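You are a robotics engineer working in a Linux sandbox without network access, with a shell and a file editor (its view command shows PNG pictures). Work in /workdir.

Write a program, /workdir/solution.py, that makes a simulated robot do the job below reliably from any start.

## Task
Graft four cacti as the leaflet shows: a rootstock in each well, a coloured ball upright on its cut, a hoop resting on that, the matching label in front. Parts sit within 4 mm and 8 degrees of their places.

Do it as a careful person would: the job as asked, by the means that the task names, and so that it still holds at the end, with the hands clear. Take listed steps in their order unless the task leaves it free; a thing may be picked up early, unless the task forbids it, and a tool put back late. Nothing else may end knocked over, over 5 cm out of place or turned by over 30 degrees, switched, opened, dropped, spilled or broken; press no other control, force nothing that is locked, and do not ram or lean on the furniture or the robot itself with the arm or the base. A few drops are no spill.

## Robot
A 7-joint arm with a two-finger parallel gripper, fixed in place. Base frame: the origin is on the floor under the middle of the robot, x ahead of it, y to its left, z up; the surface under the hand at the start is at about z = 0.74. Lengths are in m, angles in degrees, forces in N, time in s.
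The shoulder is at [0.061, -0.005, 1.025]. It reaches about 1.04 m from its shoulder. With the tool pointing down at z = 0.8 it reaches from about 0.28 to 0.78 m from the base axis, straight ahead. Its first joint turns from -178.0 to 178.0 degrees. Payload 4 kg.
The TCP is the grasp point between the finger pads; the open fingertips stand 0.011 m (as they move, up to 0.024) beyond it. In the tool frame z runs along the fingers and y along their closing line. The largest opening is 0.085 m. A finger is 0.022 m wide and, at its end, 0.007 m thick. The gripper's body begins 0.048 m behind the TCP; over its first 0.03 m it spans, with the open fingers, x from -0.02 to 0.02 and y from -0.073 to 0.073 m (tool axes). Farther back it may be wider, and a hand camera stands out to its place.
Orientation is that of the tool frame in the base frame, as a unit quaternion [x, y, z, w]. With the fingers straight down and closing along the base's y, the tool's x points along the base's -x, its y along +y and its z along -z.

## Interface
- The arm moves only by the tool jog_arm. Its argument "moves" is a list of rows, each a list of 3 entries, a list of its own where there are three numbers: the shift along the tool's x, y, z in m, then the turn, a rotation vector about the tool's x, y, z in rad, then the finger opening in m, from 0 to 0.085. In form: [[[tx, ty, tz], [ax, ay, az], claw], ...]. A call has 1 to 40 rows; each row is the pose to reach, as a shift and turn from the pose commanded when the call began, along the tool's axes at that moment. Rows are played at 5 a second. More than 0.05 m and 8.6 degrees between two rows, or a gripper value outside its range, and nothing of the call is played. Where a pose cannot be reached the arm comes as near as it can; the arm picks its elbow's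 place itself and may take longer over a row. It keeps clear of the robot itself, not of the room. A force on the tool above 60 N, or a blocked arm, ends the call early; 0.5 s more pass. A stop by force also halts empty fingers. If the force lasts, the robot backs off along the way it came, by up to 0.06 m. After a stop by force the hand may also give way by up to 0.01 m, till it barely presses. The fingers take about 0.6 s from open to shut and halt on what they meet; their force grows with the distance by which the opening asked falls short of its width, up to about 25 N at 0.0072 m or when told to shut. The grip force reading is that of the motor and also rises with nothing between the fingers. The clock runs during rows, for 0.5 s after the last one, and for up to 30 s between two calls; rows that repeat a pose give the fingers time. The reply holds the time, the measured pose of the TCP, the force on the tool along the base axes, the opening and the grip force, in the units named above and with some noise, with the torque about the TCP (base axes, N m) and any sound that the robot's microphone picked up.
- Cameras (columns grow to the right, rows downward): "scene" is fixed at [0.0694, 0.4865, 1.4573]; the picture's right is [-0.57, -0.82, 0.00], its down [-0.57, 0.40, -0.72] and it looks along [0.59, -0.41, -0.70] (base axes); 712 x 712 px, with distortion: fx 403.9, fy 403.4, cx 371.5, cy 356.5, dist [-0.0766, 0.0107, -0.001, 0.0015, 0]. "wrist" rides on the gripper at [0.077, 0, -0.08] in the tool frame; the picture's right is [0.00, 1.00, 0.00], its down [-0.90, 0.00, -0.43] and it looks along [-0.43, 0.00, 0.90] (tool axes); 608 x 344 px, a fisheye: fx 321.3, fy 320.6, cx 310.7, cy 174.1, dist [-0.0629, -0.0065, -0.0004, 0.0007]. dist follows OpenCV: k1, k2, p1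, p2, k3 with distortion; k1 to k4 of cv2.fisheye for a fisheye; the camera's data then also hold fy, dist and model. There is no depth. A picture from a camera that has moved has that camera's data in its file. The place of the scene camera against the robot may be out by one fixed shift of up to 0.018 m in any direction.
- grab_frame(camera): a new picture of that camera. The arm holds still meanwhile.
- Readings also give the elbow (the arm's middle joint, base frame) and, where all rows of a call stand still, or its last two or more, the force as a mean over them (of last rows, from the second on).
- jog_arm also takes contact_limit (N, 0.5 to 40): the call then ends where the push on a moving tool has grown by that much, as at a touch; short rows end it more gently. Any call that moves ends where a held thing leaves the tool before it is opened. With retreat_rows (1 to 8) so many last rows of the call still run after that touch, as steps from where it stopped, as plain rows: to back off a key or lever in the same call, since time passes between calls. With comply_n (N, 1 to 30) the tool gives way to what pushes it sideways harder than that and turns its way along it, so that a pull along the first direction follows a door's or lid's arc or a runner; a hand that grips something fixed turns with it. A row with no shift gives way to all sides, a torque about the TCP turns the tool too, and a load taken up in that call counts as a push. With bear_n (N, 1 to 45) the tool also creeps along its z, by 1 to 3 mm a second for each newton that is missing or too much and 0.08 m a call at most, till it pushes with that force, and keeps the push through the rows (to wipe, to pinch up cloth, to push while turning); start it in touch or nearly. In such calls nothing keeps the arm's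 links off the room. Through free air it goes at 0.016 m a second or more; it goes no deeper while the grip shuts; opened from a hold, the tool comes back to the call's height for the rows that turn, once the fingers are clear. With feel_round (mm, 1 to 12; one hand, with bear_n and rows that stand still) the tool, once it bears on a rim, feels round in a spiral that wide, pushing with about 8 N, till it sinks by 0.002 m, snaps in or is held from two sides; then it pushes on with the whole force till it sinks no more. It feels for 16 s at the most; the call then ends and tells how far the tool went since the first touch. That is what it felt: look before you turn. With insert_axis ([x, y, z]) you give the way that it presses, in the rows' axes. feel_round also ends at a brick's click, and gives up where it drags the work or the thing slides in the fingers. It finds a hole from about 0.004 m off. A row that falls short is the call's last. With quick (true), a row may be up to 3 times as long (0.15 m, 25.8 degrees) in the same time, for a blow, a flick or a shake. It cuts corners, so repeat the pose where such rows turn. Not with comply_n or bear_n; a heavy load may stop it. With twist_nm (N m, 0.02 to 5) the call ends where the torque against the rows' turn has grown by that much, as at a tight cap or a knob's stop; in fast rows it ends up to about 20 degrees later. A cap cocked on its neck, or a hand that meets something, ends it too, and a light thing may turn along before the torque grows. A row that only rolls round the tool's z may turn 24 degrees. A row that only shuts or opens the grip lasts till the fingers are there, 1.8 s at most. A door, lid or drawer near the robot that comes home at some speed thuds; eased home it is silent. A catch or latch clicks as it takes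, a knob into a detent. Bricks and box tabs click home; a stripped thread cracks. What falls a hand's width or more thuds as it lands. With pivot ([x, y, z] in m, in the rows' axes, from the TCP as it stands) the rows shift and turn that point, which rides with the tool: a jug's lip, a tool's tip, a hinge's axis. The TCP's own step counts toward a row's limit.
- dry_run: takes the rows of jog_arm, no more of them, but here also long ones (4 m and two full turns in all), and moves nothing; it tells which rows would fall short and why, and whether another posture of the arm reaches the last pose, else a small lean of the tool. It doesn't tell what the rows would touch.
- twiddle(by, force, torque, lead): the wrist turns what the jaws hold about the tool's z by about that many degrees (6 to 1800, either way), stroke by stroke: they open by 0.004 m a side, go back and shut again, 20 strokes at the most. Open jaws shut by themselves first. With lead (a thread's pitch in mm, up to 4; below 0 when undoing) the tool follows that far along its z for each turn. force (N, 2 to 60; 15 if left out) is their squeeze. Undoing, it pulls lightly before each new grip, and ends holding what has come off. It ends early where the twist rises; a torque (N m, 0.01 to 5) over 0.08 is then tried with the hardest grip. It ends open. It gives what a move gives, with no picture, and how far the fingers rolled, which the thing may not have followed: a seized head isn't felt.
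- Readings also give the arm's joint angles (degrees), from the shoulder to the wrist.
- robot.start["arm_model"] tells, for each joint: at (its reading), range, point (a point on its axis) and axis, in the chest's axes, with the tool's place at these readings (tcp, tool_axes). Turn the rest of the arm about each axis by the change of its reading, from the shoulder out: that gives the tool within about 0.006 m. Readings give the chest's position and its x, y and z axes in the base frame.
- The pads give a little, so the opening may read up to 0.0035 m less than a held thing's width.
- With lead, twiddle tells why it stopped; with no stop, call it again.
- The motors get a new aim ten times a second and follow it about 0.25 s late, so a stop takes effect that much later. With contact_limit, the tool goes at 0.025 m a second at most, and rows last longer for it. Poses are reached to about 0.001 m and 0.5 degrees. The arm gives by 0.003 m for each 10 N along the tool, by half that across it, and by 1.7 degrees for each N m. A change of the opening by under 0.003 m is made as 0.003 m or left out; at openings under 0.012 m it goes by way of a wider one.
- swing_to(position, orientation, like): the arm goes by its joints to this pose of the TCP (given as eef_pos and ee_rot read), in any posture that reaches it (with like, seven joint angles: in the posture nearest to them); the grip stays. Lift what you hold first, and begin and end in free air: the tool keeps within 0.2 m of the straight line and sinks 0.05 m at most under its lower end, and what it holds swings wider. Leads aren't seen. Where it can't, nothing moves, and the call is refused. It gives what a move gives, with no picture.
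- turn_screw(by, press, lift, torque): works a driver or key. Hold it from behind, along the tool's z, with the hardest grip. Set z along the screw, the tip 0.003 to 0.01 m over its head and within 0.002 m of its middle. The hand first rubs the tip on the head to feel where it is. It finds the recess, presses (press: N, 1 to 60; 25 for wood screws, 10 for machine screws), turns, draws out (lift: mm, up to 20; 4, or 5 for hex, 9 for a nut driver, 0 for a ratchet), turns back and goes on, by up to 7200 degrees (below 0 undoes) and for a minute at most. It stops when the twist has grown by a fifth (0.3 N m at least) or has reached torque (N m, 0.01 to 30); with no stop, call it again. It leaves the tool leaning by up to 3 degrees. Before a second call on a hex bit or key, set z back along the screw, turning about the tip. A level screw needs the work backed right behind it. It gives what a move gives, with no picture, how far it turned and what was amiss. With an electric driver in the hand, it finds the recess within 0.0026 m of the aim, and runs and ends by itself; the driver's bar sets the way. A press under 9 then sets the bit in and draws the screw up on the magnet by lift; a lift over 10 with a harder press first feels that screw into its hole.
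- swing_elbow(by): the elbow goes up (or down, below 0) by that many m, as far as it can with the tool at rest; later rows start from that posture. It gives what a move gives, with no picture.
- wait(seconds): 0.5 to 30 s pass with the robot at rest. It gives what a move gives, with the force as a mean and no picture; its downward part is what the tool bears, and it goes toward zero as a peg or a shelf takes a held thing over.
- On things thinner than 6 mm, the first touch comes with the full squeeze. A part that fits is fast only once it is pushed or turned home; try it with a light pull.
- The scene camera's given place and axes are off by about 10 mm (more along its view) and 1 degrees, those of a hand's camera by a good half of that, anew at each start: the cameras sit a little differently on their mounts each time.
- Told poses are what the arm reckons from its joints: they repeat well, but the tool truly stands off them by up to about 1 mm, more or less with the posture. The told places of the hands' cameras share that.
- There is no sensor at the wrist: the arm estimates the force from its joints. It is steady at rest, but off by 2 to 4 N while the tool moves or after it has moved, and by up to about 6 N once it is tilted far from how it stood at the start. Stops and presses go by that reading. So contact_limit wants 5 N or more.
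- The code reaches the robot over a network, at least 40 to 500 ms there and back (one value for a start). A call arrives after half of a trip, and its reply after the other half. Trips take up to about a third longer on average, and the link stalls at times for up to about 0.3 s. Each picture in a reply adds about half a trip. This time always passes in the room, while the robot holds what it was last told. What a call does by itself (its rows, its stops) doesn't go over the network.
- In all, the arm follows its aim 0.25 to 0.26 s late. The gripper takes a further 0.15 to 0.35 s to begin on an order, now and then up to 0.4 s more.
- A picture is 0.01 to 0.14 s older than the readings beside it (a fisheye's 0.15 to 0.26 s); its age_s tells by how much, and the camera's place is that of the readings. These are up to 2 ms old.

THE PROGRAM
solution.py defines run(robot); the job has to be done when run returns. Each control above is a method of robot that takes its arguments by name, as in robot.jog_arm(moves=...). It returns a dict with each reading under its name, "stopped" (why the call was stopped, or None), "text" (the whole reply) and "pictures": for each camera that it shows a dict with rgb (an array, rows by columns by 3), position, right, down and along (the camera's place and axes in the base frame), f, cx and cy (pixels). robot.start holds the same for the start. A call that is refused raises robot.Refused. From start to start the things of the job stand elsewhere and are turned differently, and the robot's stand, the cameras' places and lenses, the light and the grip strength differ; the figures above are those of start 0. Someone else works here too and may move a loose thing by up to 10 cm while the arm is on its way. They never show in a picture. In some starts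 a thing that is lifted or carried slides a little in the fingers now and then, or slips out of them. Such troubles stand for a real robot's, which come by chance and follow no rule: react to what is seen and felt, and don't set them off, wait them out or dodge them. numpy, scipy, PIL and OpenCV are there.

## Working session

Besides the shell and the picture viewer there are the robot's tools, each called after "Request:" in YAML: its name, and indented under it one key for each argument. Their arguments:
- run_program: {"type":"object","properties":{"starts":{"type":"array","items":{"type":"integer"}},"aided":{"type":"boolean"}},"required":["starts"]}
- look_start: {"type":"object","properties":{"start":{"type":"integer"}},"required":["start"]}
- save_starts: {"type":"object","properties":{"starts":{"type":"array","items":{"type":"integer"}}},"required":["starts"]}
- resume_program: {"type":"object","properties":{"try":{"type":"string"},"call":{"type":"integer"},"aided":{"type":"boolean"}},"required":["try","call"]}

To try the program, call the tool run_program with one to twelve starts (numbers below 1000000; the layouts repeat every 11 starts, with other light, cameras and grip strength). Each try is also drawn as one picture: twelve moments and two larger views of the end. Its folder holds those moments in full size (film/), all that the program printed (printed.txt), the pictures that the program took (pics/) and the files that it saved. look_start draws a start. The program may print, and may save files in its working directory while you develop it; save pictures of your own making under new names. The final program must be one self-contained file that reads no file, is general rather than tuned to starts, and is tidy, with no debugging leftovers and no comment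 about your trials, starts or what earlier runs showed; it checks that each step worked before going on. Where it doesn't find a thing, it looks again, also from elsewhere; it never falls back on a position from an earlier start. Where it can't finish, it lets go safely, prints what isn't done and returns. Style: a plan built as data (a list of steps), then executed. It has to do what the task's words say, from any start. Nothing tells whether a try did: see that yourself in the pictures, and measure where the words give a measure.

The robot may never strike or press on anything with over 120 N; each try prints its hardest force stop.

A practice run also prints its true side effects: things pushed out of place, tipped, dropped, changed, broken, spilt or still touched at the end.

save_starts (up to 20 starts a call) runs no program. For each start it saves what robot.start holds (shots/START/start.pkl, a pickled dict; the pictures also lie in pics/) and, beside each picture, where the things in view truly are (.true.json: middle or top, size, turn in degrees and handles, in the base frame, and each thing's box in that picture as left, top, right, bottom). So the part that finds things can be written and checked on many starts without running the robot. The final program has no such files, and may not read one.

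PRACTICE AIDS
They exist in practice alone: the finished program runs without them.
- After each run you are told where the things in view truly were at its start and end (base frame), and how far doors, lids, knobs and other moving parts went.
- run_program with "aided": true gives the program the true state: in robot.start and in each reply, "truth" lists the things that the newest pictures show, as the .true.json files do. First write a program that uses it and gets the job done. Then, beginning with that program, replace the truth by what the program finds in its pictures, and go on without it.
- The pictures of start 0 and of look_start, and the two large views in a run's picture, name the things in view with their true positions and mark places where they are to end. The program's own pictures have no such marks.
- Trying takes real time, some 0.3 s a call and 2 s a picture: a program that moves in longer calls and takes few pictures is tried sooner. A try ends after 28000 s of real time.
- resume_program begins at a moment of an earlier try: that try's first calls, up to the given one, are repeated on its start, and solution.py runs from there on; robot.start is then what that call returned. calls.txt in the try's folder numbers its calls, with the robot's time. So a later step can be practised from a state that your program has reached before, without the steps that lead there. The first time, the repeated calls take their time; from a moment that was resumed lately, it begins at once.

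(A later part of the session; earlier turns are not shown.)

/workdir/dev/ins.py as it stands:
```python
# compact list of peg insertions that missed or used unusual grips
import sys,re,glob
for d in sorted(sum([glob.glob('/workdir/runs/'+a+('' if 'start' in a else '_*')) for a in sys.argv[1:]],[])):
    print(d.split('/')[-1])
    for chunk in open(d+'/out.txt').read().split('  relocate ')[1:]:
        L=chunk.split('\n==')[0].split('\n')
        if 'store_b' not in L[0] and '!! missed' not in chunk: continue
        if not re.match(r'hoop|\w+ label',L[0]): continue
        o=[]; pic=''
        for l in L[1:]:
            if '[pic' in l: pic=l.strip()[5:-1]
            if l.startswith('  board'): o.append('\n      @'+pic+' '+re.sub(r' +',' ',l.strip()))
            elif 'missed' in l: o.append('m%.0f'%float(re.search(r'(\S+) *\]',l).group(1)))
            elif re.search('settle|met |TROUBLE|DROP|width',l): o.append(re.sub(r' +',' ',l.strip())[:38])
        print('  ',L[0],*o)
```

```bash
cd /workdir && python3 dev/sum.py 024; python3 dev/judge.py 024; python3 dev/ins.py 024 | head -70
```

```text
024_start113 | b2@141 LEFT | b2@182 ex:ball l1/0 e1 | h3@303 LEFT | h3@331 ex:hoop l178/None e999 | h3@369 ex:hoop l90/90 e1 | h3@377 miss27 | h3@384 miss24 | h3@388 miss26 | h3@392 miss26 | h3@396 miss26 | h3@400 miss26 | h3@404 miss26 | h3@408 miss26 | h3@412 miss26 | h3@416 miss26 | h3@420 miss26 | h3@424 miss26 | h3@428 LEFT | h3@453 ex:hoop l83/86 e3 | h3@463 miss53 | h3@470 miss24 | h3@474 miss24 | h3@478 miss24 | h3@482 miss25 | h3@486 miss24 | h3@490 miss23 | h3@494 miss24 | h3@527 ex:hoop l111/111 e3 | h3@544 ex:hoop l87/87 e1 | h3@552 miss28 | ...
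024_start114 | l1@286 DROP | l1@322 ex:label l90/90 e0 | l2@326 DROP | l2@364 ex:label l90/90 e0 | l2@375 !! cramped [-83.6, 38.8, -52.5, 101.1, -174. | l1@393 DROP | 
024_start115 | r2@73 it is no longer there | r2@101 ex:rootstock l1/0 e1 | l2@341 DROP | l2@358 DROP | l2@395 ex:label l0/0 e1 | l2@398 DROP | l2@430 ex:label l90/90 e1 | l3@466 ex:label l90/90 e1 | 
024_start116 | l1@288 DROP | l1@320 ex:label l90/90 e1 | l2@324 the fingers did not close on it | l2@357 ex:label l90/90 e1 | l2@396 ex:label l90/90 e1 | l2@398 DROP | l2@431 ex:label l90/90 e0 | l2@464 ex:label l90/90 e1 | l1@490 DROP | 
024_start113 | BAD | root 2.3mm 0° | actus 1.4mm 0° | hoop 159.3mm 0° | plant 451.1mm 6°
024_start114 | OK  | root 1.6mm 0° | actus 1.5mm 0° | hoop 1.2mm 0° | plant 1.8mm 3°
024_start115 | OK  | root 1.0mm 0° | actus 0.8mm 0° | hoop 1.0mm 0° | plant 1.2mm 0°
024_start116 | OK  | root 0.9mm 0° | actus 2.0mm 0° | hoop 1.6mm 0° | plant 1.3mm 0°
024_start113
   hoop F(0.3905 -0.2338 0.7510 y146.5 l90.0) P(0.3553 -0.2869 0.7591 h236.5 t40.0) 0.08 store_berths P(0.5315 -0.4200 0.8104 h79.6 t-50.0) (1,) width 0.0809 36.1 [-1.5, 0.4, -1.0] 
      @377 board [-0.514 0.568 0. ] F(0.5293 -0.4275 0.9257 y-4.3 l3.1) TRUE-est [ 4. -1.2 -0.7] yaw 176.0 tilt 1 m27 settle [-0.868 -0.003 0.711] 
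      @384 board [-0.522 0.681 0. ] F(0.5371 -0.4303 0.9243 y-12.5 l0.3) TRUE-est [-0.1 0.6 0.7] yaw 170.0 tilt 1 m24 
      @388 board [0. 0. 0.] F(0.5284 -0.4277 0.9054 y-8.2 l3.5) TRUE-est [-2.6 -1.3 0.5] yaw 172.0 tilt 0 m26 
      @392 board [-0.238 1.04 0. ] F(0.5194 -0.4253 0.9048 y-9.8 l2.9) TRUE-est [-0.3 -0.2 0.2] yaw 170.0 tilt 3 m26 
      @396 board [-0.572 0.74 0. ] F(0.5228 -0.4286 0.9048 y-9.9 l6.3) TRUE-est [-4.3 -3.4 -0.2] yaw 170.0 tilt 1 m26 
      @400 board [-0.746 0.502 0. ] F(0.5161 -0.4207 0.9038 y-8.8 l4.8) TRUE-est [-0.5 -1.3 0. ] yaw 170.0 tilt 4 m26 
      @404 board [-0.337 0.987 0. ] F(0.5255 -0.4271 0.9050 y-9.1 l3.6) TRUE-est [-0.3 -0.5 -0.1] yaw 168.0 tilt 2 m26 
      @408 board [-0.637 0.285 0. ] F(0.5208 -0.4256 0.9048 y-12.3 l5.6) TRUE-est [-4.8 -2.3 -0.1] yaw 167.0 tilt 3 m26 
      @412 board [-0.576 0.248 0. ] F(0.5117 -0.4204 0.9038 y-9.1 l5.4) TRUE-est [-1.3 -1. -0.1] yaw 169.0 tilt 4 m26 
      @416 board [-0.551 0.398 0. ] F(0.5215 -0.4269 0.9043 y-10.8 l5.6) TRUE-est [-3.6 -3.2 0.4] yaw 168.0 tilt 2 m26 
      @420 board [-0.621 0.743 0. ] F(0.5209 -0.4224 0.9044 y-10.4 l7.2) TRUE-est [-5.4 -3.1 0.2] yaw 168.0 tilt 4 m26 
      @424 board [-0.615 0.655 0. ] F(0.5061 -0.4205 0.9036 y-9.6 l7.9) TRUE-est [-4.5 -4.6 -0.2] yaw 168.0 tilt 5 m26 
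      @428 board [-0.649 0.454 0. ] F(0.5106 -0.4268 0.9034 y-9.0 l9.2) TRUE-est [-6.6 -8.3 -0.2] yaw 168.0 tilt 6 TROUBLE it slipped out of the fingers
   hoop F(0.4870 -0.4300 0.7840 y-139.9 l82.9) P(0.4873 -0.4898 0.8038 h309.5 t25.0) 0.004 store_berths P(0.5642 -0.4627 0.8305 h74.7 t-57.9) (2,) width 0.0047 33.0 [-1.0, -0.4, -2.1] 
      @463 board [0. 0. 0.] F(0.5197 -0.4789 0.9259 y-12.6 l5.1) TRUE-est [ 0.1 -1.2 -2.2] yaw -12.0 tilt 6 m53 settle [-25.401 0.07 12.654] 
      @470 board [0. 0. 0.] F(0.5204 -0.4758 0.8986 y-10.4 l3.2) TRUE-est [ -4. 7.2 -23.7] yaw -97.0 tilt 87 m24 
      @474 board [0. 0. 0.] F(0.5250 -0.4769 0.9042 y-10.3 l2.7) TRUE-est [ 1.7 -3.9 25.8] yaw -10.0 tilt 3 m24 
      @478 board [0. 0. 0.] F(0.5213 -0.4779 0.9053 y-10.2 l3.0) TRUE-est [ 3.9 0.2 25.6] yaw -9.0 tilt 1 m24 
      @482 board [0. 0. 0.] F(0.5240 -0.4796 0.9046 y-10.3 l3.5) TRUE-est [ 1.8 -5. 26.3] yaw -9.0 tilt 3 m25 
      @486 board [0. 0. 0.] F(0.5241 -0.4733 0.9046 y-10.2 l3.7) TRUE-est [ 1.6 -6.6 26.3] yaw -9.0 tilt 0 m24 
      @490 board [0. 0. 0.] F(0.5275 -0.4784 0.9046 y-10.4 l2.8) TRUE-est [ 2. -8.2 26.3] yaw -9.0 tilt 3 m23 
      @494 board [0. 0. 0.] F(0.5220 -0.4788 0.9044 y-10.6 l4.0) TRUE-est [ 1.9 -11.1 26.4] yaw -9.0 tilt 5 m24 
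      @498 board [0. 0. 0.] F(0.5240 -0.4729 0.8997 y-10.8 l3.0) TRUE-est [ -8.8 -6.5 -25.8] yaw -96.0 tilt 86 met False [ 0.162 0.212 -1.279]
   hoop F(0.5030 -0.4586 0.8171 y-131.9 l86.9) P(0.4726 -0.4884 0.8664 h224.4 t45.0) 0.004 store_berths P(0.4613 -0.5163 0.8342 h169.5 t-41.9) (3,) width 0.0047 32.8 [-0.9, -1.2, -1.5] 
      @552 board [-0.087 -0.163 0. ] F(0.5182 -0.5259 0.9253 y169.9 l3.1) TRUE-est [ 2.2 -0.3 -1.4] yaw 170.0 tilt 1 m28 settle [-1.826 0.009 1.844] 
      @559 board [-0.383 0.251 0. ] F(0.5134 -0.5268 0.9230 y170.2 l3.4) TRUE-est [4.3 0.3 0.9] yaw 170.0 tilt 2 m28 
      @563 board [0.104 0.185 0. ] F(0.5102 -0.5285 0.9047 y170.4 l2.1) TRUE-est [ 3.5 -0.2 1.3] yaw 170.0 tilt 5 m27 
      @567 board [-0.123 -0.163 0. ] F(0.5103 -0.5264 0.9053 y170.4 l1.3) TRUE-est [ 1.5 -0.2 0.7] yaw 170.0 tilt 3 m27 
      @571 board [-0.183 -0.047 0. ] F(0.5117 -0.5292 0.9048 y169.8 l2.4) TRUE-est [4. 0.1 0.1] yaw 170.0 tilt 2 m28 
      @575 board [-0.329 -0.111 0. ] F(0.5125 -0.5229 0.9050 y170.1 l2.6) TRUE-est [ 6. -0.6 0.9] yaw 170.0 tilt 4 m29 
      @579 board [-0.235 -0.092 0. ] F(0.5153 -0.5268 0.9047 y170.1 l0.1) TRUE-est [ 5.6 -1.2 0.3] yaw 170.0 tilt 6 m29 
      @583 board [-0.239 0.058 0. ] F(0.5095 -0.5285 0.9054 y170.0 l0.7) TRUE-est [ 6.3 -1.5 0.6] yaw 170.0 tilt 6 m30 
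      @587 board [-0.022 0.443 0. ] F(0.5088 -0.5247 0.9048 y169.0 l1.5) TRUE-est [5.9 0.1 0.2] yaw 170.0 tilt 7 m30 
      @591 board [ 0.152 -0.037 0. ] F(0.5145 -0.5307 0.9039 y169.2 l3.2) TRUE-est [ 8.8 -0.3 1. ] yaw 170.0 tilt 6 m31 
      @595 board [-0.031 0.102 0. ] F(0.5157 -0.5246 0.9046 y168.8 l3.3) TRUE-est [12.3 -1.3 1.3] yaw 170.0 tilt 9 m31 
      @599 board [-0.059 0.107 0. ] F(0.5052 -0.5256 0.9053 y168.7 l4.1) TRUE-est [ 9.3 -4. 1.6] yaw 170.0 tilt 12 m31 
      @603 board [-0.109 -0.188 0. ] F(0.5109 -0.5362 0.9046 y172.0 l3.1) TRUE-est [ 8.2 -5.1 1.3] yaw 171.0 tilt 10 m31 
      @607 board [-0.222 0.051 0. ] F(0.5112 -0.5278 0.9044 y169.7 l3.4) TRUE-est [ 6.8 -5.4 0.5] yaw 168.0 tilt 9 m30 
      @611 board [-0.011 -0.015 0. ] F(0.5167 -0.5338 0.9048 y167.6 l2.9) TRUE-est [10.2 -1.4 1.1] yaw 168.0 tilt 8 m31 
      @615 board [-0.13 -0.046 0. ] F(0.5053 -0.5291 0.9050 y169.3 l2.7) TRUE-est [ 8.8 -0.1 0.9] yaw 170.0 tilt 11 m30 
      @619 board [-0.081 0.068 0. ] F(0.5071 -0.5229 0.9045 y169.6 l1.4) TRUE-est [ 7.6 -0.5 1.5] yaw 170.0 tilt 8 m30 
      @623 board [ 0.131 -0.039 0. ] F(0.5083 -0.5327 0.9044 y169.6 l1.0) TRUE-est [8.7 0.3 0.6] yaw 170.0 tilt 8 m30 
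      @627 board [-0.007 0.012 0. ] F(0.5106 -0.5181 0.9051 y171.7 l4.3) TRUE-est [10.3 -5.6 0.8] yaw 170.0 tilt 8 m31 
      @631 board [-0.012 0.216 0. ] F(0.5128 -0.5397 0.9050 y170.1 l3.8) TRUE-est [11.7 -6.4 0.9] yaw 168.0 tilt 11 m31 
      @635 board [-0.143 0.057 0. ] F(0.5147 -0.5286 0.9053 y169.4 l4.2) TRUE-est [ 9.8 -5.4 1.5] yaw 168.0 tilt 12 m31 
      @639 board [-0.087 -0.084 0. ] F(0.5164 -0.5372 0.9044 y169.4 l3.0) TRUE-est [ 9.3 -4.8 1.5] yaw 168.0 tilt 10 m30 
      @643 board [0.114 0.215 0. ] F(0.5171 -0.5304 0.9043 y169.8 l3.0) TRUE-est [12.1 -3.5 1.6] yaw 168.0 tilt 10 m31 
      @647 board [-0.23 0.286 0. ] F(0.5046 -0.5318 0.9050 y169.5 l0.6) TRUE-est [12.8 -3.6 2. ] yaw 168.0 tilt 13 m31 TROUBLE it does not find its holes
   hoop F(0.3931 -0.2327 0.7510 y-35.1 l90.0) P(0.3565 -0.2848 0.7591 h234.9 t40.0) 0.08 store_berths P(0.5222 -0.4684 0.8104 h79.8 t-50.0) (2,) width 0.0809 35.8 [-0.3, -0.1, -1.3] 
      @738 board [-0.089 -0.521 0. ] F(0.5200 -0.4766 0.9258 y173.0 l2.1) TRUE-est [-1. 0.7 -0.9] yaw -6.0 tilt 2 m22 settle [-0.597 -0. 0.516] 
      @745 board [-0.418 0.022 0. ] F(0.5148 -0.4768 0.9246 y171.3 l5.1) TRUE-est [-3.1 -0.7 0.1] yaw -9.0 tilt 1 m26 
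      @749 board [-0.342 -0.3 0. ] F(0.5095 -0.4710 0.9039 y169.8 l4.3) TRUE-est [1.7 0.3 0.9] yaw -11.0 tilt 3 m26 
      @753 board [0. 0. 0.] F(0.5136 -0.4765 0.9050 y169.5 l5.6) TRUE-est [-3.7 0.7 -0.3] yaw -11.0 tilt 1 m26 
      @757 board [-0.426 -0.109 0. ] F(0.5073 -0.4757 0.9044 y169.4 l3.3) TRUE-est [ 0.7 -0.4 0.5] yaw -11.0 tilt 2 m26 
      @761 board [0. 0. 0.] F(0.5157 -0.4728 0.9047 y170.4 l6.3) TRUE-est [-4.5 0.7 -0.1] yaw -11.0 tilt 1 m26 
      @765 board [-0.466 -0.103 0. ] F(0.5082 -0.4736 0.9037 y172.6 l3.3) TRUE-est [ 1.2 -0.5 0.2] yaw -11.0 tilt 2 m26 
      @769 board [-0.264 -0.193 0. ] F(0.5100 -0.4768 0.9051 y169.8 l2.5) TRUE-est [ 1.3 -0.7 0.9] yaw -14.0 tilt 2 m26 
      @773 board [-0.397 -0.177 0. ] F(0.5123 -0.4706 0.9042 y169.8 l2.9) TRUE-est [ 0.9 -0.9 0.8] yaw -14.0 tilt 2 m26 
      @777 board [-0.278 -0.072 0. ] F(0.5162 -0.4787 0.9049 y169.8 l3.2) TRUE-est [4.4 2.2 1. ] yaw -14.0 tilt 2 m26 
      @781 board [-0.091 -0.341 0. ] F(0.5257 -0.4756 0.9051 y165.7 l2.1) TRUE-est [1.3 4.6 0.9] yaw -14.0 tilt 2 m26 
      @785 board [-0.598 -0.683 0. ] F(0.5100 -0.4746 0.9049 y171.2 l1.1) TRUE-est [2.2 3.8 1.1] yaw -9.0 tilt 3 m21 
      @789 board [0. 0. 0.] F(0.5176 -0.4823 0.9049 y168.4 l2.7) TRUE-est [6.1 4.7 1. ] yaw -11.0 tilt 2 m26 
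      @793 board [-0.304 -0.198 0. ] F(0.5289 -0.4705 0.9049 y168.1 l4.9) TRUE-est [7.2 5.5 0.9] yaw -10.0 tilt 4 m26 
      @797 board [-0.487 -0.526 0. ] F(0.5380 -0.4806 0.9039 y168.3 l6.3) TRUE-est [7.3 6.1 0.8] yaw -8.0 tilt 6 m26 
      @801 board [-0.036 -0.512 0. ] F(0.5303 -0.4799 0.9044 y168.7 l8.7) TRUE-est [7.8 3.7 0.9] yaw -7.0 tilt 5 m27 
      @805 board [ 0.082 -0.388 0. ] F(0.5363 -0.4788 0.9033 y168.9 l8.8) TRUE-est [6.9 5.7 1. ] yaw -6.0 tilt 5 m26 
      @809 board [0. 0. 0.] F(0.5373 -0.4842 0.9033 y170.2 l8.6) TRUE-est [5.8 5.4 1. ] yaw -4.0 tilt 4 m26 
      @813 board [-0.256 -0.452 0. ] F(0.5390 -0.4709 0.9029 y170.0 l9.8) TRUE-est [7.6 6. 0.2] yaw -4.0 tilt 3 m27 
```

```bash
cd /workdir && ls && wc -l src/*.py
```

```text
bak
dev
pics
runs
shots
solution.py
src
start0
v
   24 src/00_head.py
  187 src/10_geometry.py
  100 src/20_view.py
  135 src/30_block.py
  191 src/40_sight.py
  186 src/50_arm.py
  175 src/60_bench.py
  445 src/70_parts.py
  154 src/80_handling.py
  157 src/85_stock.py
   98 src/90_run.py
 1852 total
```

```bash
cd /workdir && cat src/00_head.py src/10_geometry.py src/20_view.py src/30_block.py
```

```text
"""Graft a row of four cacti: rootstocks, balls, hoops and labels, in the leaflet's order.

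Lengths are in m and angles in degrees. The frames of the block and the rack have
x towards the back of the table, y to the left along the row and z as in the base frame.
"""
from collections import Counter
from contextlib import suppress
from dataclasses import dataclass, replace
from functools import cached_property, lru_cache, partial
from itertools import product

import cv2
import numpy as np
from scipy import ndimage
from scipy.optimize import least_squares
from scipy.spatial import ConvexHull
from scipy.spatial.transform import Rotation

ORDER = ("red", "yellow", "pink", "orange")  # the leaflet's row, from left to right
UP = np.array([0.0, 0.0, 1.0])
TABLE = 0.74
LEG_X = 0.038
LEGS = (-LEG_X, LEG_X)
LEG_RADIUS = 0.002


class Trouble(Exception):
    """A step did not go as it should."""


class OutOfReach(Trouble):
    """The arm fell short of a pose."""


# ---------------------------------------------------------------- geometry

def rotation(vector):
    return cv2.Rodrigues(np.radians(np.array(vector, float)))[0]


def turn(axis, angle):
    return rotation([angle * (axis == name) for name in "xyz"])


def at_height(point, z):
    return np.array([point[0], point[1], z])


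def unit(vectors):
    return vectors / (np.linalg.norm(vectors, axis=-1, keepdims=True) + 1e-12)


def azimuth(vector):
    return np.degrees(np.arctan2(vector[1], vector[0]))


def wrapped(angle):
    return (angle + 180) % 360 - 180


def apart(a, b):
    """The level distance between two places."""
    return np.linalg.norm((a - b)[:2])


def peak_offset(before, peak, after):
    """Where the parabola through three neighbouring values has its top."""
    return np.clip(0.5 * (before - after) / np.minimum(before - 2 * peak + after, -1e-9), -1, 1)


@dataclass(frozen=True)
class Frame:
    """Where something is, and how it is turned."""
    place: np.ndarray
    axes: np.ndarray

    @staticmethod
    def upright(x, y, yaw=0.0, z=0.0):
        return Frame(np.array([x, y, z], float), turn("z", yaw))

    @property
    def yaw(self):
        return azimuth(self.axes[:, 0])

    @property
    def lean(self):
        return np.degrees(np.arccos(np.clip(self.axes[2, 2], -1, 1)))

    @property
    def turning(self):
        return Rotation.from_matrix(self.axes).as_rotvec(degrees=True)

    def world(self, local):
        return np.asarray(local, float) @ self.axes.T + self.place

    def local(self, world):
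        return (np.asarray(world, float) - self.place) @ self.axes

    def carrying(self, inner):
        """Where a frame is that is given within this one."""
        return Frame(self.world(inner.place), self.axes @ inner.axes)

    def within(self, outer):
        """This frame as it is given within another."""
        return Frame(outer.local(self.place), outer.axes.T @ self.axes)

    def nudged(self, by, pivot=np.zeros(3)):
        """Shifted along its own axes by the first three numbers, and turned by the other three."""
        axes = rotation(by[3:])
        return self.carrying(Frame(pivot - axes @ pivot + by[:3], axes))


@dataclass(frozen=True)
class Pose:
    """The hand: its camera looks towards `heading`, and its fingers lean that way by `tilt`."""
    place: np.ndarray
    heading: float
    tilt: float = 0.0
    roll: float = 0.0

    @staticmethod
    def of(frame):
        axis = np.cross(frame.axes[:, 2], UP)
        leaning = unit(axis) * (180 - frame.lean)
        heading = azimuth(rotation(-leaning) @ frame.axes[:, 1]) - 90
        roll, nod, _ = leaning @ turn("z", heading)
        return Pose(frame.place, heading, -nod, roll)

    @cached_property
    def axes(self):
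        return turn("z", self.heading) @ rotation([self.roll, -self.tilt, 0]) * [-1, 1, -1]

    @property
    def leaning(self):
        """Tilt and roll as a rotation vector in the base frame."""
        return turn("z", self.heading) @ [self.roll, -self.tilt, 0]

    @property
    def frame(self):
        return Frame(self.place, self.axes)

    def shifted(self, by):
        return replace(self, place=self.place + by)

    def raised_to(self, z):
        return replace(self, place=at_height(self.place, z))

    @staticmethod
    def bringing(tool_point, target, heading, tilt=0.0):
        """The pose that brings a point given in the tool frame to `target`."""
        pose = Pose(np.asarray(target, float), heading, tilt)
        return pose.shifted(-pose.axes @ np.asarray(tool_point, float))


def box(xs, ys, zs):
    return np.array(list(product(xs, ys, zs)))


def lathe(*rings, sides=36):
    """Points round the z axis on rings given as (height, radius)."""
    angles = np.linspace(0, 2 * np.pi, sides, endpoint=False)
    return np.array([[r * np.cos(a), r * np.sin(a), z] for z, r in rings for a in angles])


def filling(solid, count=60):
    """Points strewn through a convex solid."""
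    dice = np.random.default_rng(0)
    first, second = dice.choice(solid, (2, count))
    return first + dice.uniform(0.02, 0.5, (count, 1)) * (second - first)


class Shape:
    """Convex solids, each given by its corners: those that bear a part's colour, and the rest."""
    NEAR = 0.015

    def __init__(self, coloured=(), plain=()):
        self.coloured, self.solids = coloured, (*coloured, *plain)
        self.faces = [np.unique(ConvexHull(s).equations.round(6), axis=0) for s in self.solids]
        self.points = np.concatenate([*self.solids, *map(filling, self.solids)])
        self.low, self.high = self.points.min(0), self.points.max(0)

    def distance(self, points):
        """How near the nearest of the points is, up to NEAR; below 0 inside."""
        near = points[((points > self.low - self.NEAR) & (points < self.high + self.NEAR)).all(1)]
        return min((near @ faces[:, :3].T + faces[:, 3]).max(1).min(initial=self.NEAR)
                   for faces in self.faces)

    def hides(self, points, eye):
        """For each point: does a solid stand between it and the eye?"""
        hidden = np.zeros(points.shape[:-1], bool)
        for faces in self.faces:
            at_point, at_eye = (p @ faces[:, :3].T + faces[:, 3] + 1e-4 for p in (points, eye))
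            crossing = at_point / (at_point - at_eye + 1e-12)
            hidden |= (np.where(at_eye < at_point, crossing, 0).max(-1, initial=0)
                       < np.where(at_eye < at_point, 1, crossing).min(-1, initial=1))
        return hidden


@dataclass(frozen=True, eq=False)
class Thing:
    """A part or a board at a known place."""
    kind: object
    frame: Frame

    @property
    def stands(self):
        return self.frame.lean < self.kind.most_lean

    def distance(self, points):
        return self.kind.shape.distance(self.frame.local(points))


# ---------------------------------------------------------------- cameras

class View:
    """A picture together with the model of the camera that took it."""

    def __init__(self, picture, mount=np.zeros(6), balance=np.ones(3), boards=()):
        self.rgb = np.minimum(np.asarray(picture["rgb"]) * balance, 255).astype(np.float32)
        self.focal = np.array([picture["f"], picture.get("fy", picture["f"])])
        self.middle = np.array([picture["cx"], picture["cy"]])
        self.dist = np.array(picture.get("dist", np.zeros(5)), float)
        self.fisheye = picture.get("model") == "fisheye"
        axes = np.array([picture["right"], picture["down"], picture["along"]], float).T
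        self.told = Frame(np.array(picture["position"]), Rotation.from_matrix(axes).as_matrix())
        self.boards, self.masks = boards, {}
        self.correct(mount)

    def correct(self, mount):
        """Allow for the camera's shift and turn on its mount."""
        camera = self.told.nudged(mount)
        self.place, self.axes = camera.place, camera.axes

    def project(self, points):
        q = (np.asarray(points, float) - self.place) @ self.axes
        k = self.dist
        if self.fisheye:
            r = np.hypot(q[..., 0], q[..., 1]) + 1e-12
            t = np.minimum(np.arctan2(r, q[..., 2]), 1.6)
            flat = q[..., :2] * (t * np.polyval([*k[3::-1], 1], t * t) / r)[..., None]
        else:
            x, y = np.moveaxis(q[..., :2] / np.maximum(q[..., 2:], 1e-3), -1, 0)
            s = x * x + y * y
            gain = np.polyval([k[4], k[1], k[0], 1], s)
            flat = np.stack([x * gain + 2 * k[2] * x * y + k[3] * (s + 2 * x * x),
                             y * gain + 2 * k[3] * x * y + k[2] * (s + 2 * y * y)], -1)
        return flat * self.focal + self.middle

    def sees(self, pixels, margin=2):
        height, width = self.rgb.shape[:2]
        u, v = pixels[..., 0], pixels[..., 1]
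        inside = (u > margin) & (u < width - 1 - margin) & (v > margin) & (v < height - 1 - margin)
        if self.fisheye:
            inside &= np.linalg.norm((pixels - self.middle) / self.focal, axis=-1) < 0.93
        return inside

    def level_map(self, image, xs, ys, z, frame=Frame.upright(0, 0)):
        """An image as it falls on a level plane (rows by ys, columns by xs), and what is seen."""
        grid = np.stack([*np.meshgrid(xs, ys), np.full((len(ys), len(xs)), z)], -1)
        pixels = self.project(frame.world(grid))
        return sample(image, pixels), self.sees(pixels)

    @cached_property
    def tint(self):
        """Each pixel's hue and saturation as the angle and size of a complex number."""
        smooth = blurred(self.rgb, 0.7)
        return smooth @ np.exp(2j * np.pi / 3 * np.arange(3)) / (smooth.max(-1) + 8)

    def painted(self, paint):
        """1 where the picture has the paint's colour, and else 0.

        Glare drives hues away from red and makes colours paler, nearly as pale as the boards.
        """
        if paint not in self.masks:
            glare = np.clip((self.rgb[..., 0] - 225) / 28, 0, 1)
            off = wrapped(np.angle(self.tint, deg=True) * (1 - 0.25 * glare) - paint.hue)
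            palest = paint.palest * (1 - 0.3 * glare * self.clear_of(self.boards))
            self.masks[paint] = np.float32((abs(off) < paint.spread + 4 * glare)
                                           & (abs(self.tint) > palest))
        return self.masks[paint]

    def hits(self, mask, points):
        """For each point: does it fall on the mask?"""
        pixels = self.project(points)
        columns, rows = np.moveaxis(np.int32(pixels + 0.5) % mask.shape[::-1], -1, 0)
        return self.sees(pixels) & (mask[rows, columns] > 0)

    def hidden(self, points, things):
        """For each point: is it in or behind a board or one of the things?"""
        return np.any([thing.kind.shape.hides(thing.frame.local(points), thing.frame.local(self.place))
                       for thing in (*self.boards, *things)], 0)

    def clear_of(self, things):
        """0 where the things and their fringes show, and else 1."""
        mask = np.ones(self.rgb.shape[:2], np.float32)
        for thing in things:
            for solid in thing.kind.shape.solids:
                pixels = np.int32(self.project(thing.frame.world(solid)) + 0.5)
                cv2.fillConvexPoly(mask, cv2.convexHull(pixels), 0)
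        return cv2.erode(mask, np.ones((7, 7)))


def blurred(image, pixels):
    return cv2.GaussianBlur(image, (0, 0), pixels)


def sample(image, pixels):
    pixels = pixels.astype(np.float32)
    return cv2.remap(image, pixels[..., 0], pixels[..., 1], cv2.INTER_LINEAR,
                     borderMode=cv2.BORDER_REPLICATE)



# ---------------------------------------------------------------- the block and the rack

WOOD_COLOUR = np.array([1.28, 1.0, 0.69])


class Board:
    """A wooden board with a row of four places, each with a slot and two holes."""
    CHAMFER, HOLE, SLOT = 0.0015, (0.0027, 0.0027), (0.0015, 0.0065)

    def __init__(self, top, pitch, slot_x, half_length):
        self.top, self.slot_x, self.half_length = top, slot_x, half_length
        self.row = pitch * np.array([1.5, 0.5, -0.5, -1.5])
        self.marks = [(np.array([x, y, top - self.CHAMFER]), size) for y in self.row
                      for x, size in ((slot_x, self.SLOT), (-LEG_X, self.HOLE), (LEG_X, self.HOLE))]
        xs, ends = np.array([slot_x - 0.014, 0.055]), np.array([-1, 1])
        brackets = box(xs.mean() + 0.012 * ends, (half_length + 0.022) * ends, (TABLE, TABLE + 0.004))
        self.shape = Shape(plain=(box(xs, half_length * ends, (TABLE - 0.02, top)), brackets))


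BLOCK = Board(top=0.776, pitch=0.08, slot_x=-0.066, half_length=0.165)
RACK = Board(top=0.770, pitch=0.05, slot_x=-0.090, half_length=0.100)


def is_wood(rgb):
    red, green, blue = np.moveaxis(rgb, -1, 0)
    return (red > green) & (green > 1.15 * blue) & (green > 0.55 * red) & (red > 40)


def spot_block(view):
    """A rough frame of the block from its row of four dark wells, or None."""
    cell = 0.003
    xs, ys = np.arange(-0.3, 1.1, cell), np.arange(-1.0, 1.0, cell)
    rgb, seen = view.level_map(view.rgb, xs, ys, BLOCK.top)
    light = blurred(np.log(rgb[..., 0] + rgb[..., 1] + 10), 1.0)

    def beside(image, distance, angle):
        dx, dy = distance / cell * turn("z", angle)[:2, 0]
        return cv2.warpAffine(image, np.float32([[1, 0, -dx], [0, 1, -dy]]), image.shape[::-1])

    rims = np.sort([beside(light, 0.031, a) - beside(light, 0.016, a) for a in range(0, 360, 30)], 0)
    wood = cv2.blur(is_wood(rgb).astype(np.float32), (21, 21))
    well = (np.clip(rims[:6].mean(0), 0, 0.4) * seen * wood).astype(np.float32)
    best, found = 0.4, None
    for yaw in range(-90, 90, 2):
        row = np.array([beside(well, y, yaw + 90) for y in BLOCK.row])
        score = blurred(row.min(0) + row.mean(0), 1.0)
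        j, i = np.unravel_index(score.argmax(), score.shape)
        if score[j, i] > best:
            faces_robot = turn("z", yaw)[:2, 0] @ [xs[i], ys[j]] > 0
            best, found = score[j, i], Frame.upright(xs[i], ys[j], yaw if faces_robot else yaw + 180)
    return found


def find_mark(view, frame, mark, slack):
    """The pixel of a dark hole or slot in clear wood within `slack` of its place, or None."""
    point, (half_x, half_y) = mark
    if unit(view.place - frame.world(point))[2] < 0.7:
        return None
    cell = 0.00025
    nx, ny, reach = (int(length / cell) for length in (half_x + 0.003, half_y + 0.003, slack))
    gx, gy = np.meshgrid(np.arange(-nx, nx + 1) * cell, np.arange(-ny, ny + 1) * cell)
    around = np.linalg.norm([gx / half_x, gy / half_y], 2 if half_x == half_y else np.inf, 0) > 1
    pattern = blurred(around.astype(np.float32), 2.0)
    rim = (pattern > 0.99).astype(np.float32)
    xs, ys = (at + np.arange(-n - reach, n + reach + 1) * cell for at, n in zip(point, (nx, ny)))
    rgb, seen = view.level_map(view.rgb, xs, ys, point[2], frame)
    match = cv2.matchTemplate(rgb[..., 0] + rgb[..., 1], pattern, cv2.TM_CCOEFF_NORMED)
    clear = cv2.matchTemplate(np.float32(is_wood(rgb) & seen), rim / rim.sum(), cv2.TM_CCORR)
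    _, best, _, (i, j) = cv2.minMaxLoc(match)
    if best < 0.75 or clear[j, i] < 0.95 or min(i, j) == 0 or max(i, j) == 2 * reach:
        return None
    dx = (i - reach + peak_offset(*match[j, i - 1:i + 2])) * cell
    dy = (j - reach + peak_offset(*match[j - 1:j + 2, i])) * cell
    return view.project(frame.world(point + [dx, dy, 0]))


def find_marks(view, board, frame, slack):
    """A board's holes and slots that the view shows: points in its frame, and their pixels."""
    found = [(mark[0], find_mark(view, frame, mark, slack)) for mark in board.marks]
    found = [[*point, *pixel] for point, pixel in found if pixel is not None]
    return np.hsplit(np.reshape(found, (-1, 5)), [3])


def refine_board(view, board, frame, slack=0.005, least=2):
    """A board's frame as this view shows it, or None if it shows too few of its marks."""
    points, pixels = find_marks(view, board, frame, slack)
    if len(points) < least:
        return None

    def misses(v):
        miss = view.project(Frame.upright(*v).world(points)) - pixels
        return np.append(miss, (v[2] - frame.yaw) * 0.01 / slack)

    fit = least_squares(misses, [*frame.place[:2], frame.yaw], x_scale=[1e-3, 1e-3, 1],
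                        loss="soft_l1", f_scale=0.7)
    return Frame.upright(*fit.x)


def calibrate(views, block):
    """Fit the hand camera's mount and the block's frame to views from several sides."""
    mount = np.zeros(6)
    for slack in (0.03, 0.004):
        sightings = [(view, *find_marks(view, BLOCK, block, slack)) for view in views]
        if sum(len(points) >= 4 for _, points, _ in sightings) < 3:
            raise Trouble("the block's holes are not seen well enough to calibrate the camera")

        def misses(v):
            rows = [v[:3] / 0.01, v[3:6] / 1.0]
            for view, points, pixels in sightings:
                view.correct(v[:6])
                rows.append((view.project(Frame.upright(*v[6:]).world(points)) - pixels).ravel())
            return np.concatenate(rows)

        fit = least_squares(misses, [*mount, *block.place[:2], block.yaw], loss="soft_l1",
                            x_scale=[1e-3] * 3 + [1] * 3 + [1e-3, 1e-3, 1])
        mount, block = fit.x[:6], Frame.upright(*fit.x[6:])
        for view in views:
            view.correct(mount)
    note('calib', np.round(mount[:3] * 1000, 1), np.round(mount[3:], 2), block, [len(s[1]) for s in sightings], np.sqrt(np.mean(fit.fun ** 2)))  # DEV
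    if np.median(abs(fit.fun)) > 1.5:
        raise Trouble("the views of the block do not agree")
    return mount, block


def white_balance(views, block):
    """Gains for red, green and blue that give the block's wood its own colour."""
    bare = block.world([[[x, y, BLOCK.top] for x in np.arange(-0.06, 0.04, 0.005)]
                        for y in BLOCK.row[:-1] - 0.04])
    pixels = [view.project(bare) for view in views]
    colours = np.concatenate([sample(v.rgb, p)[v.sees(p)] for v, p in zip(views, pixels)]) + 1
    darker = colours[colours[:, 1] <= np.median(colours[:, 1])]
    gains = WOOD_COLOUR / np.median(darker / darker[:, 1:2], 0)
    return gains / gains.min()
```

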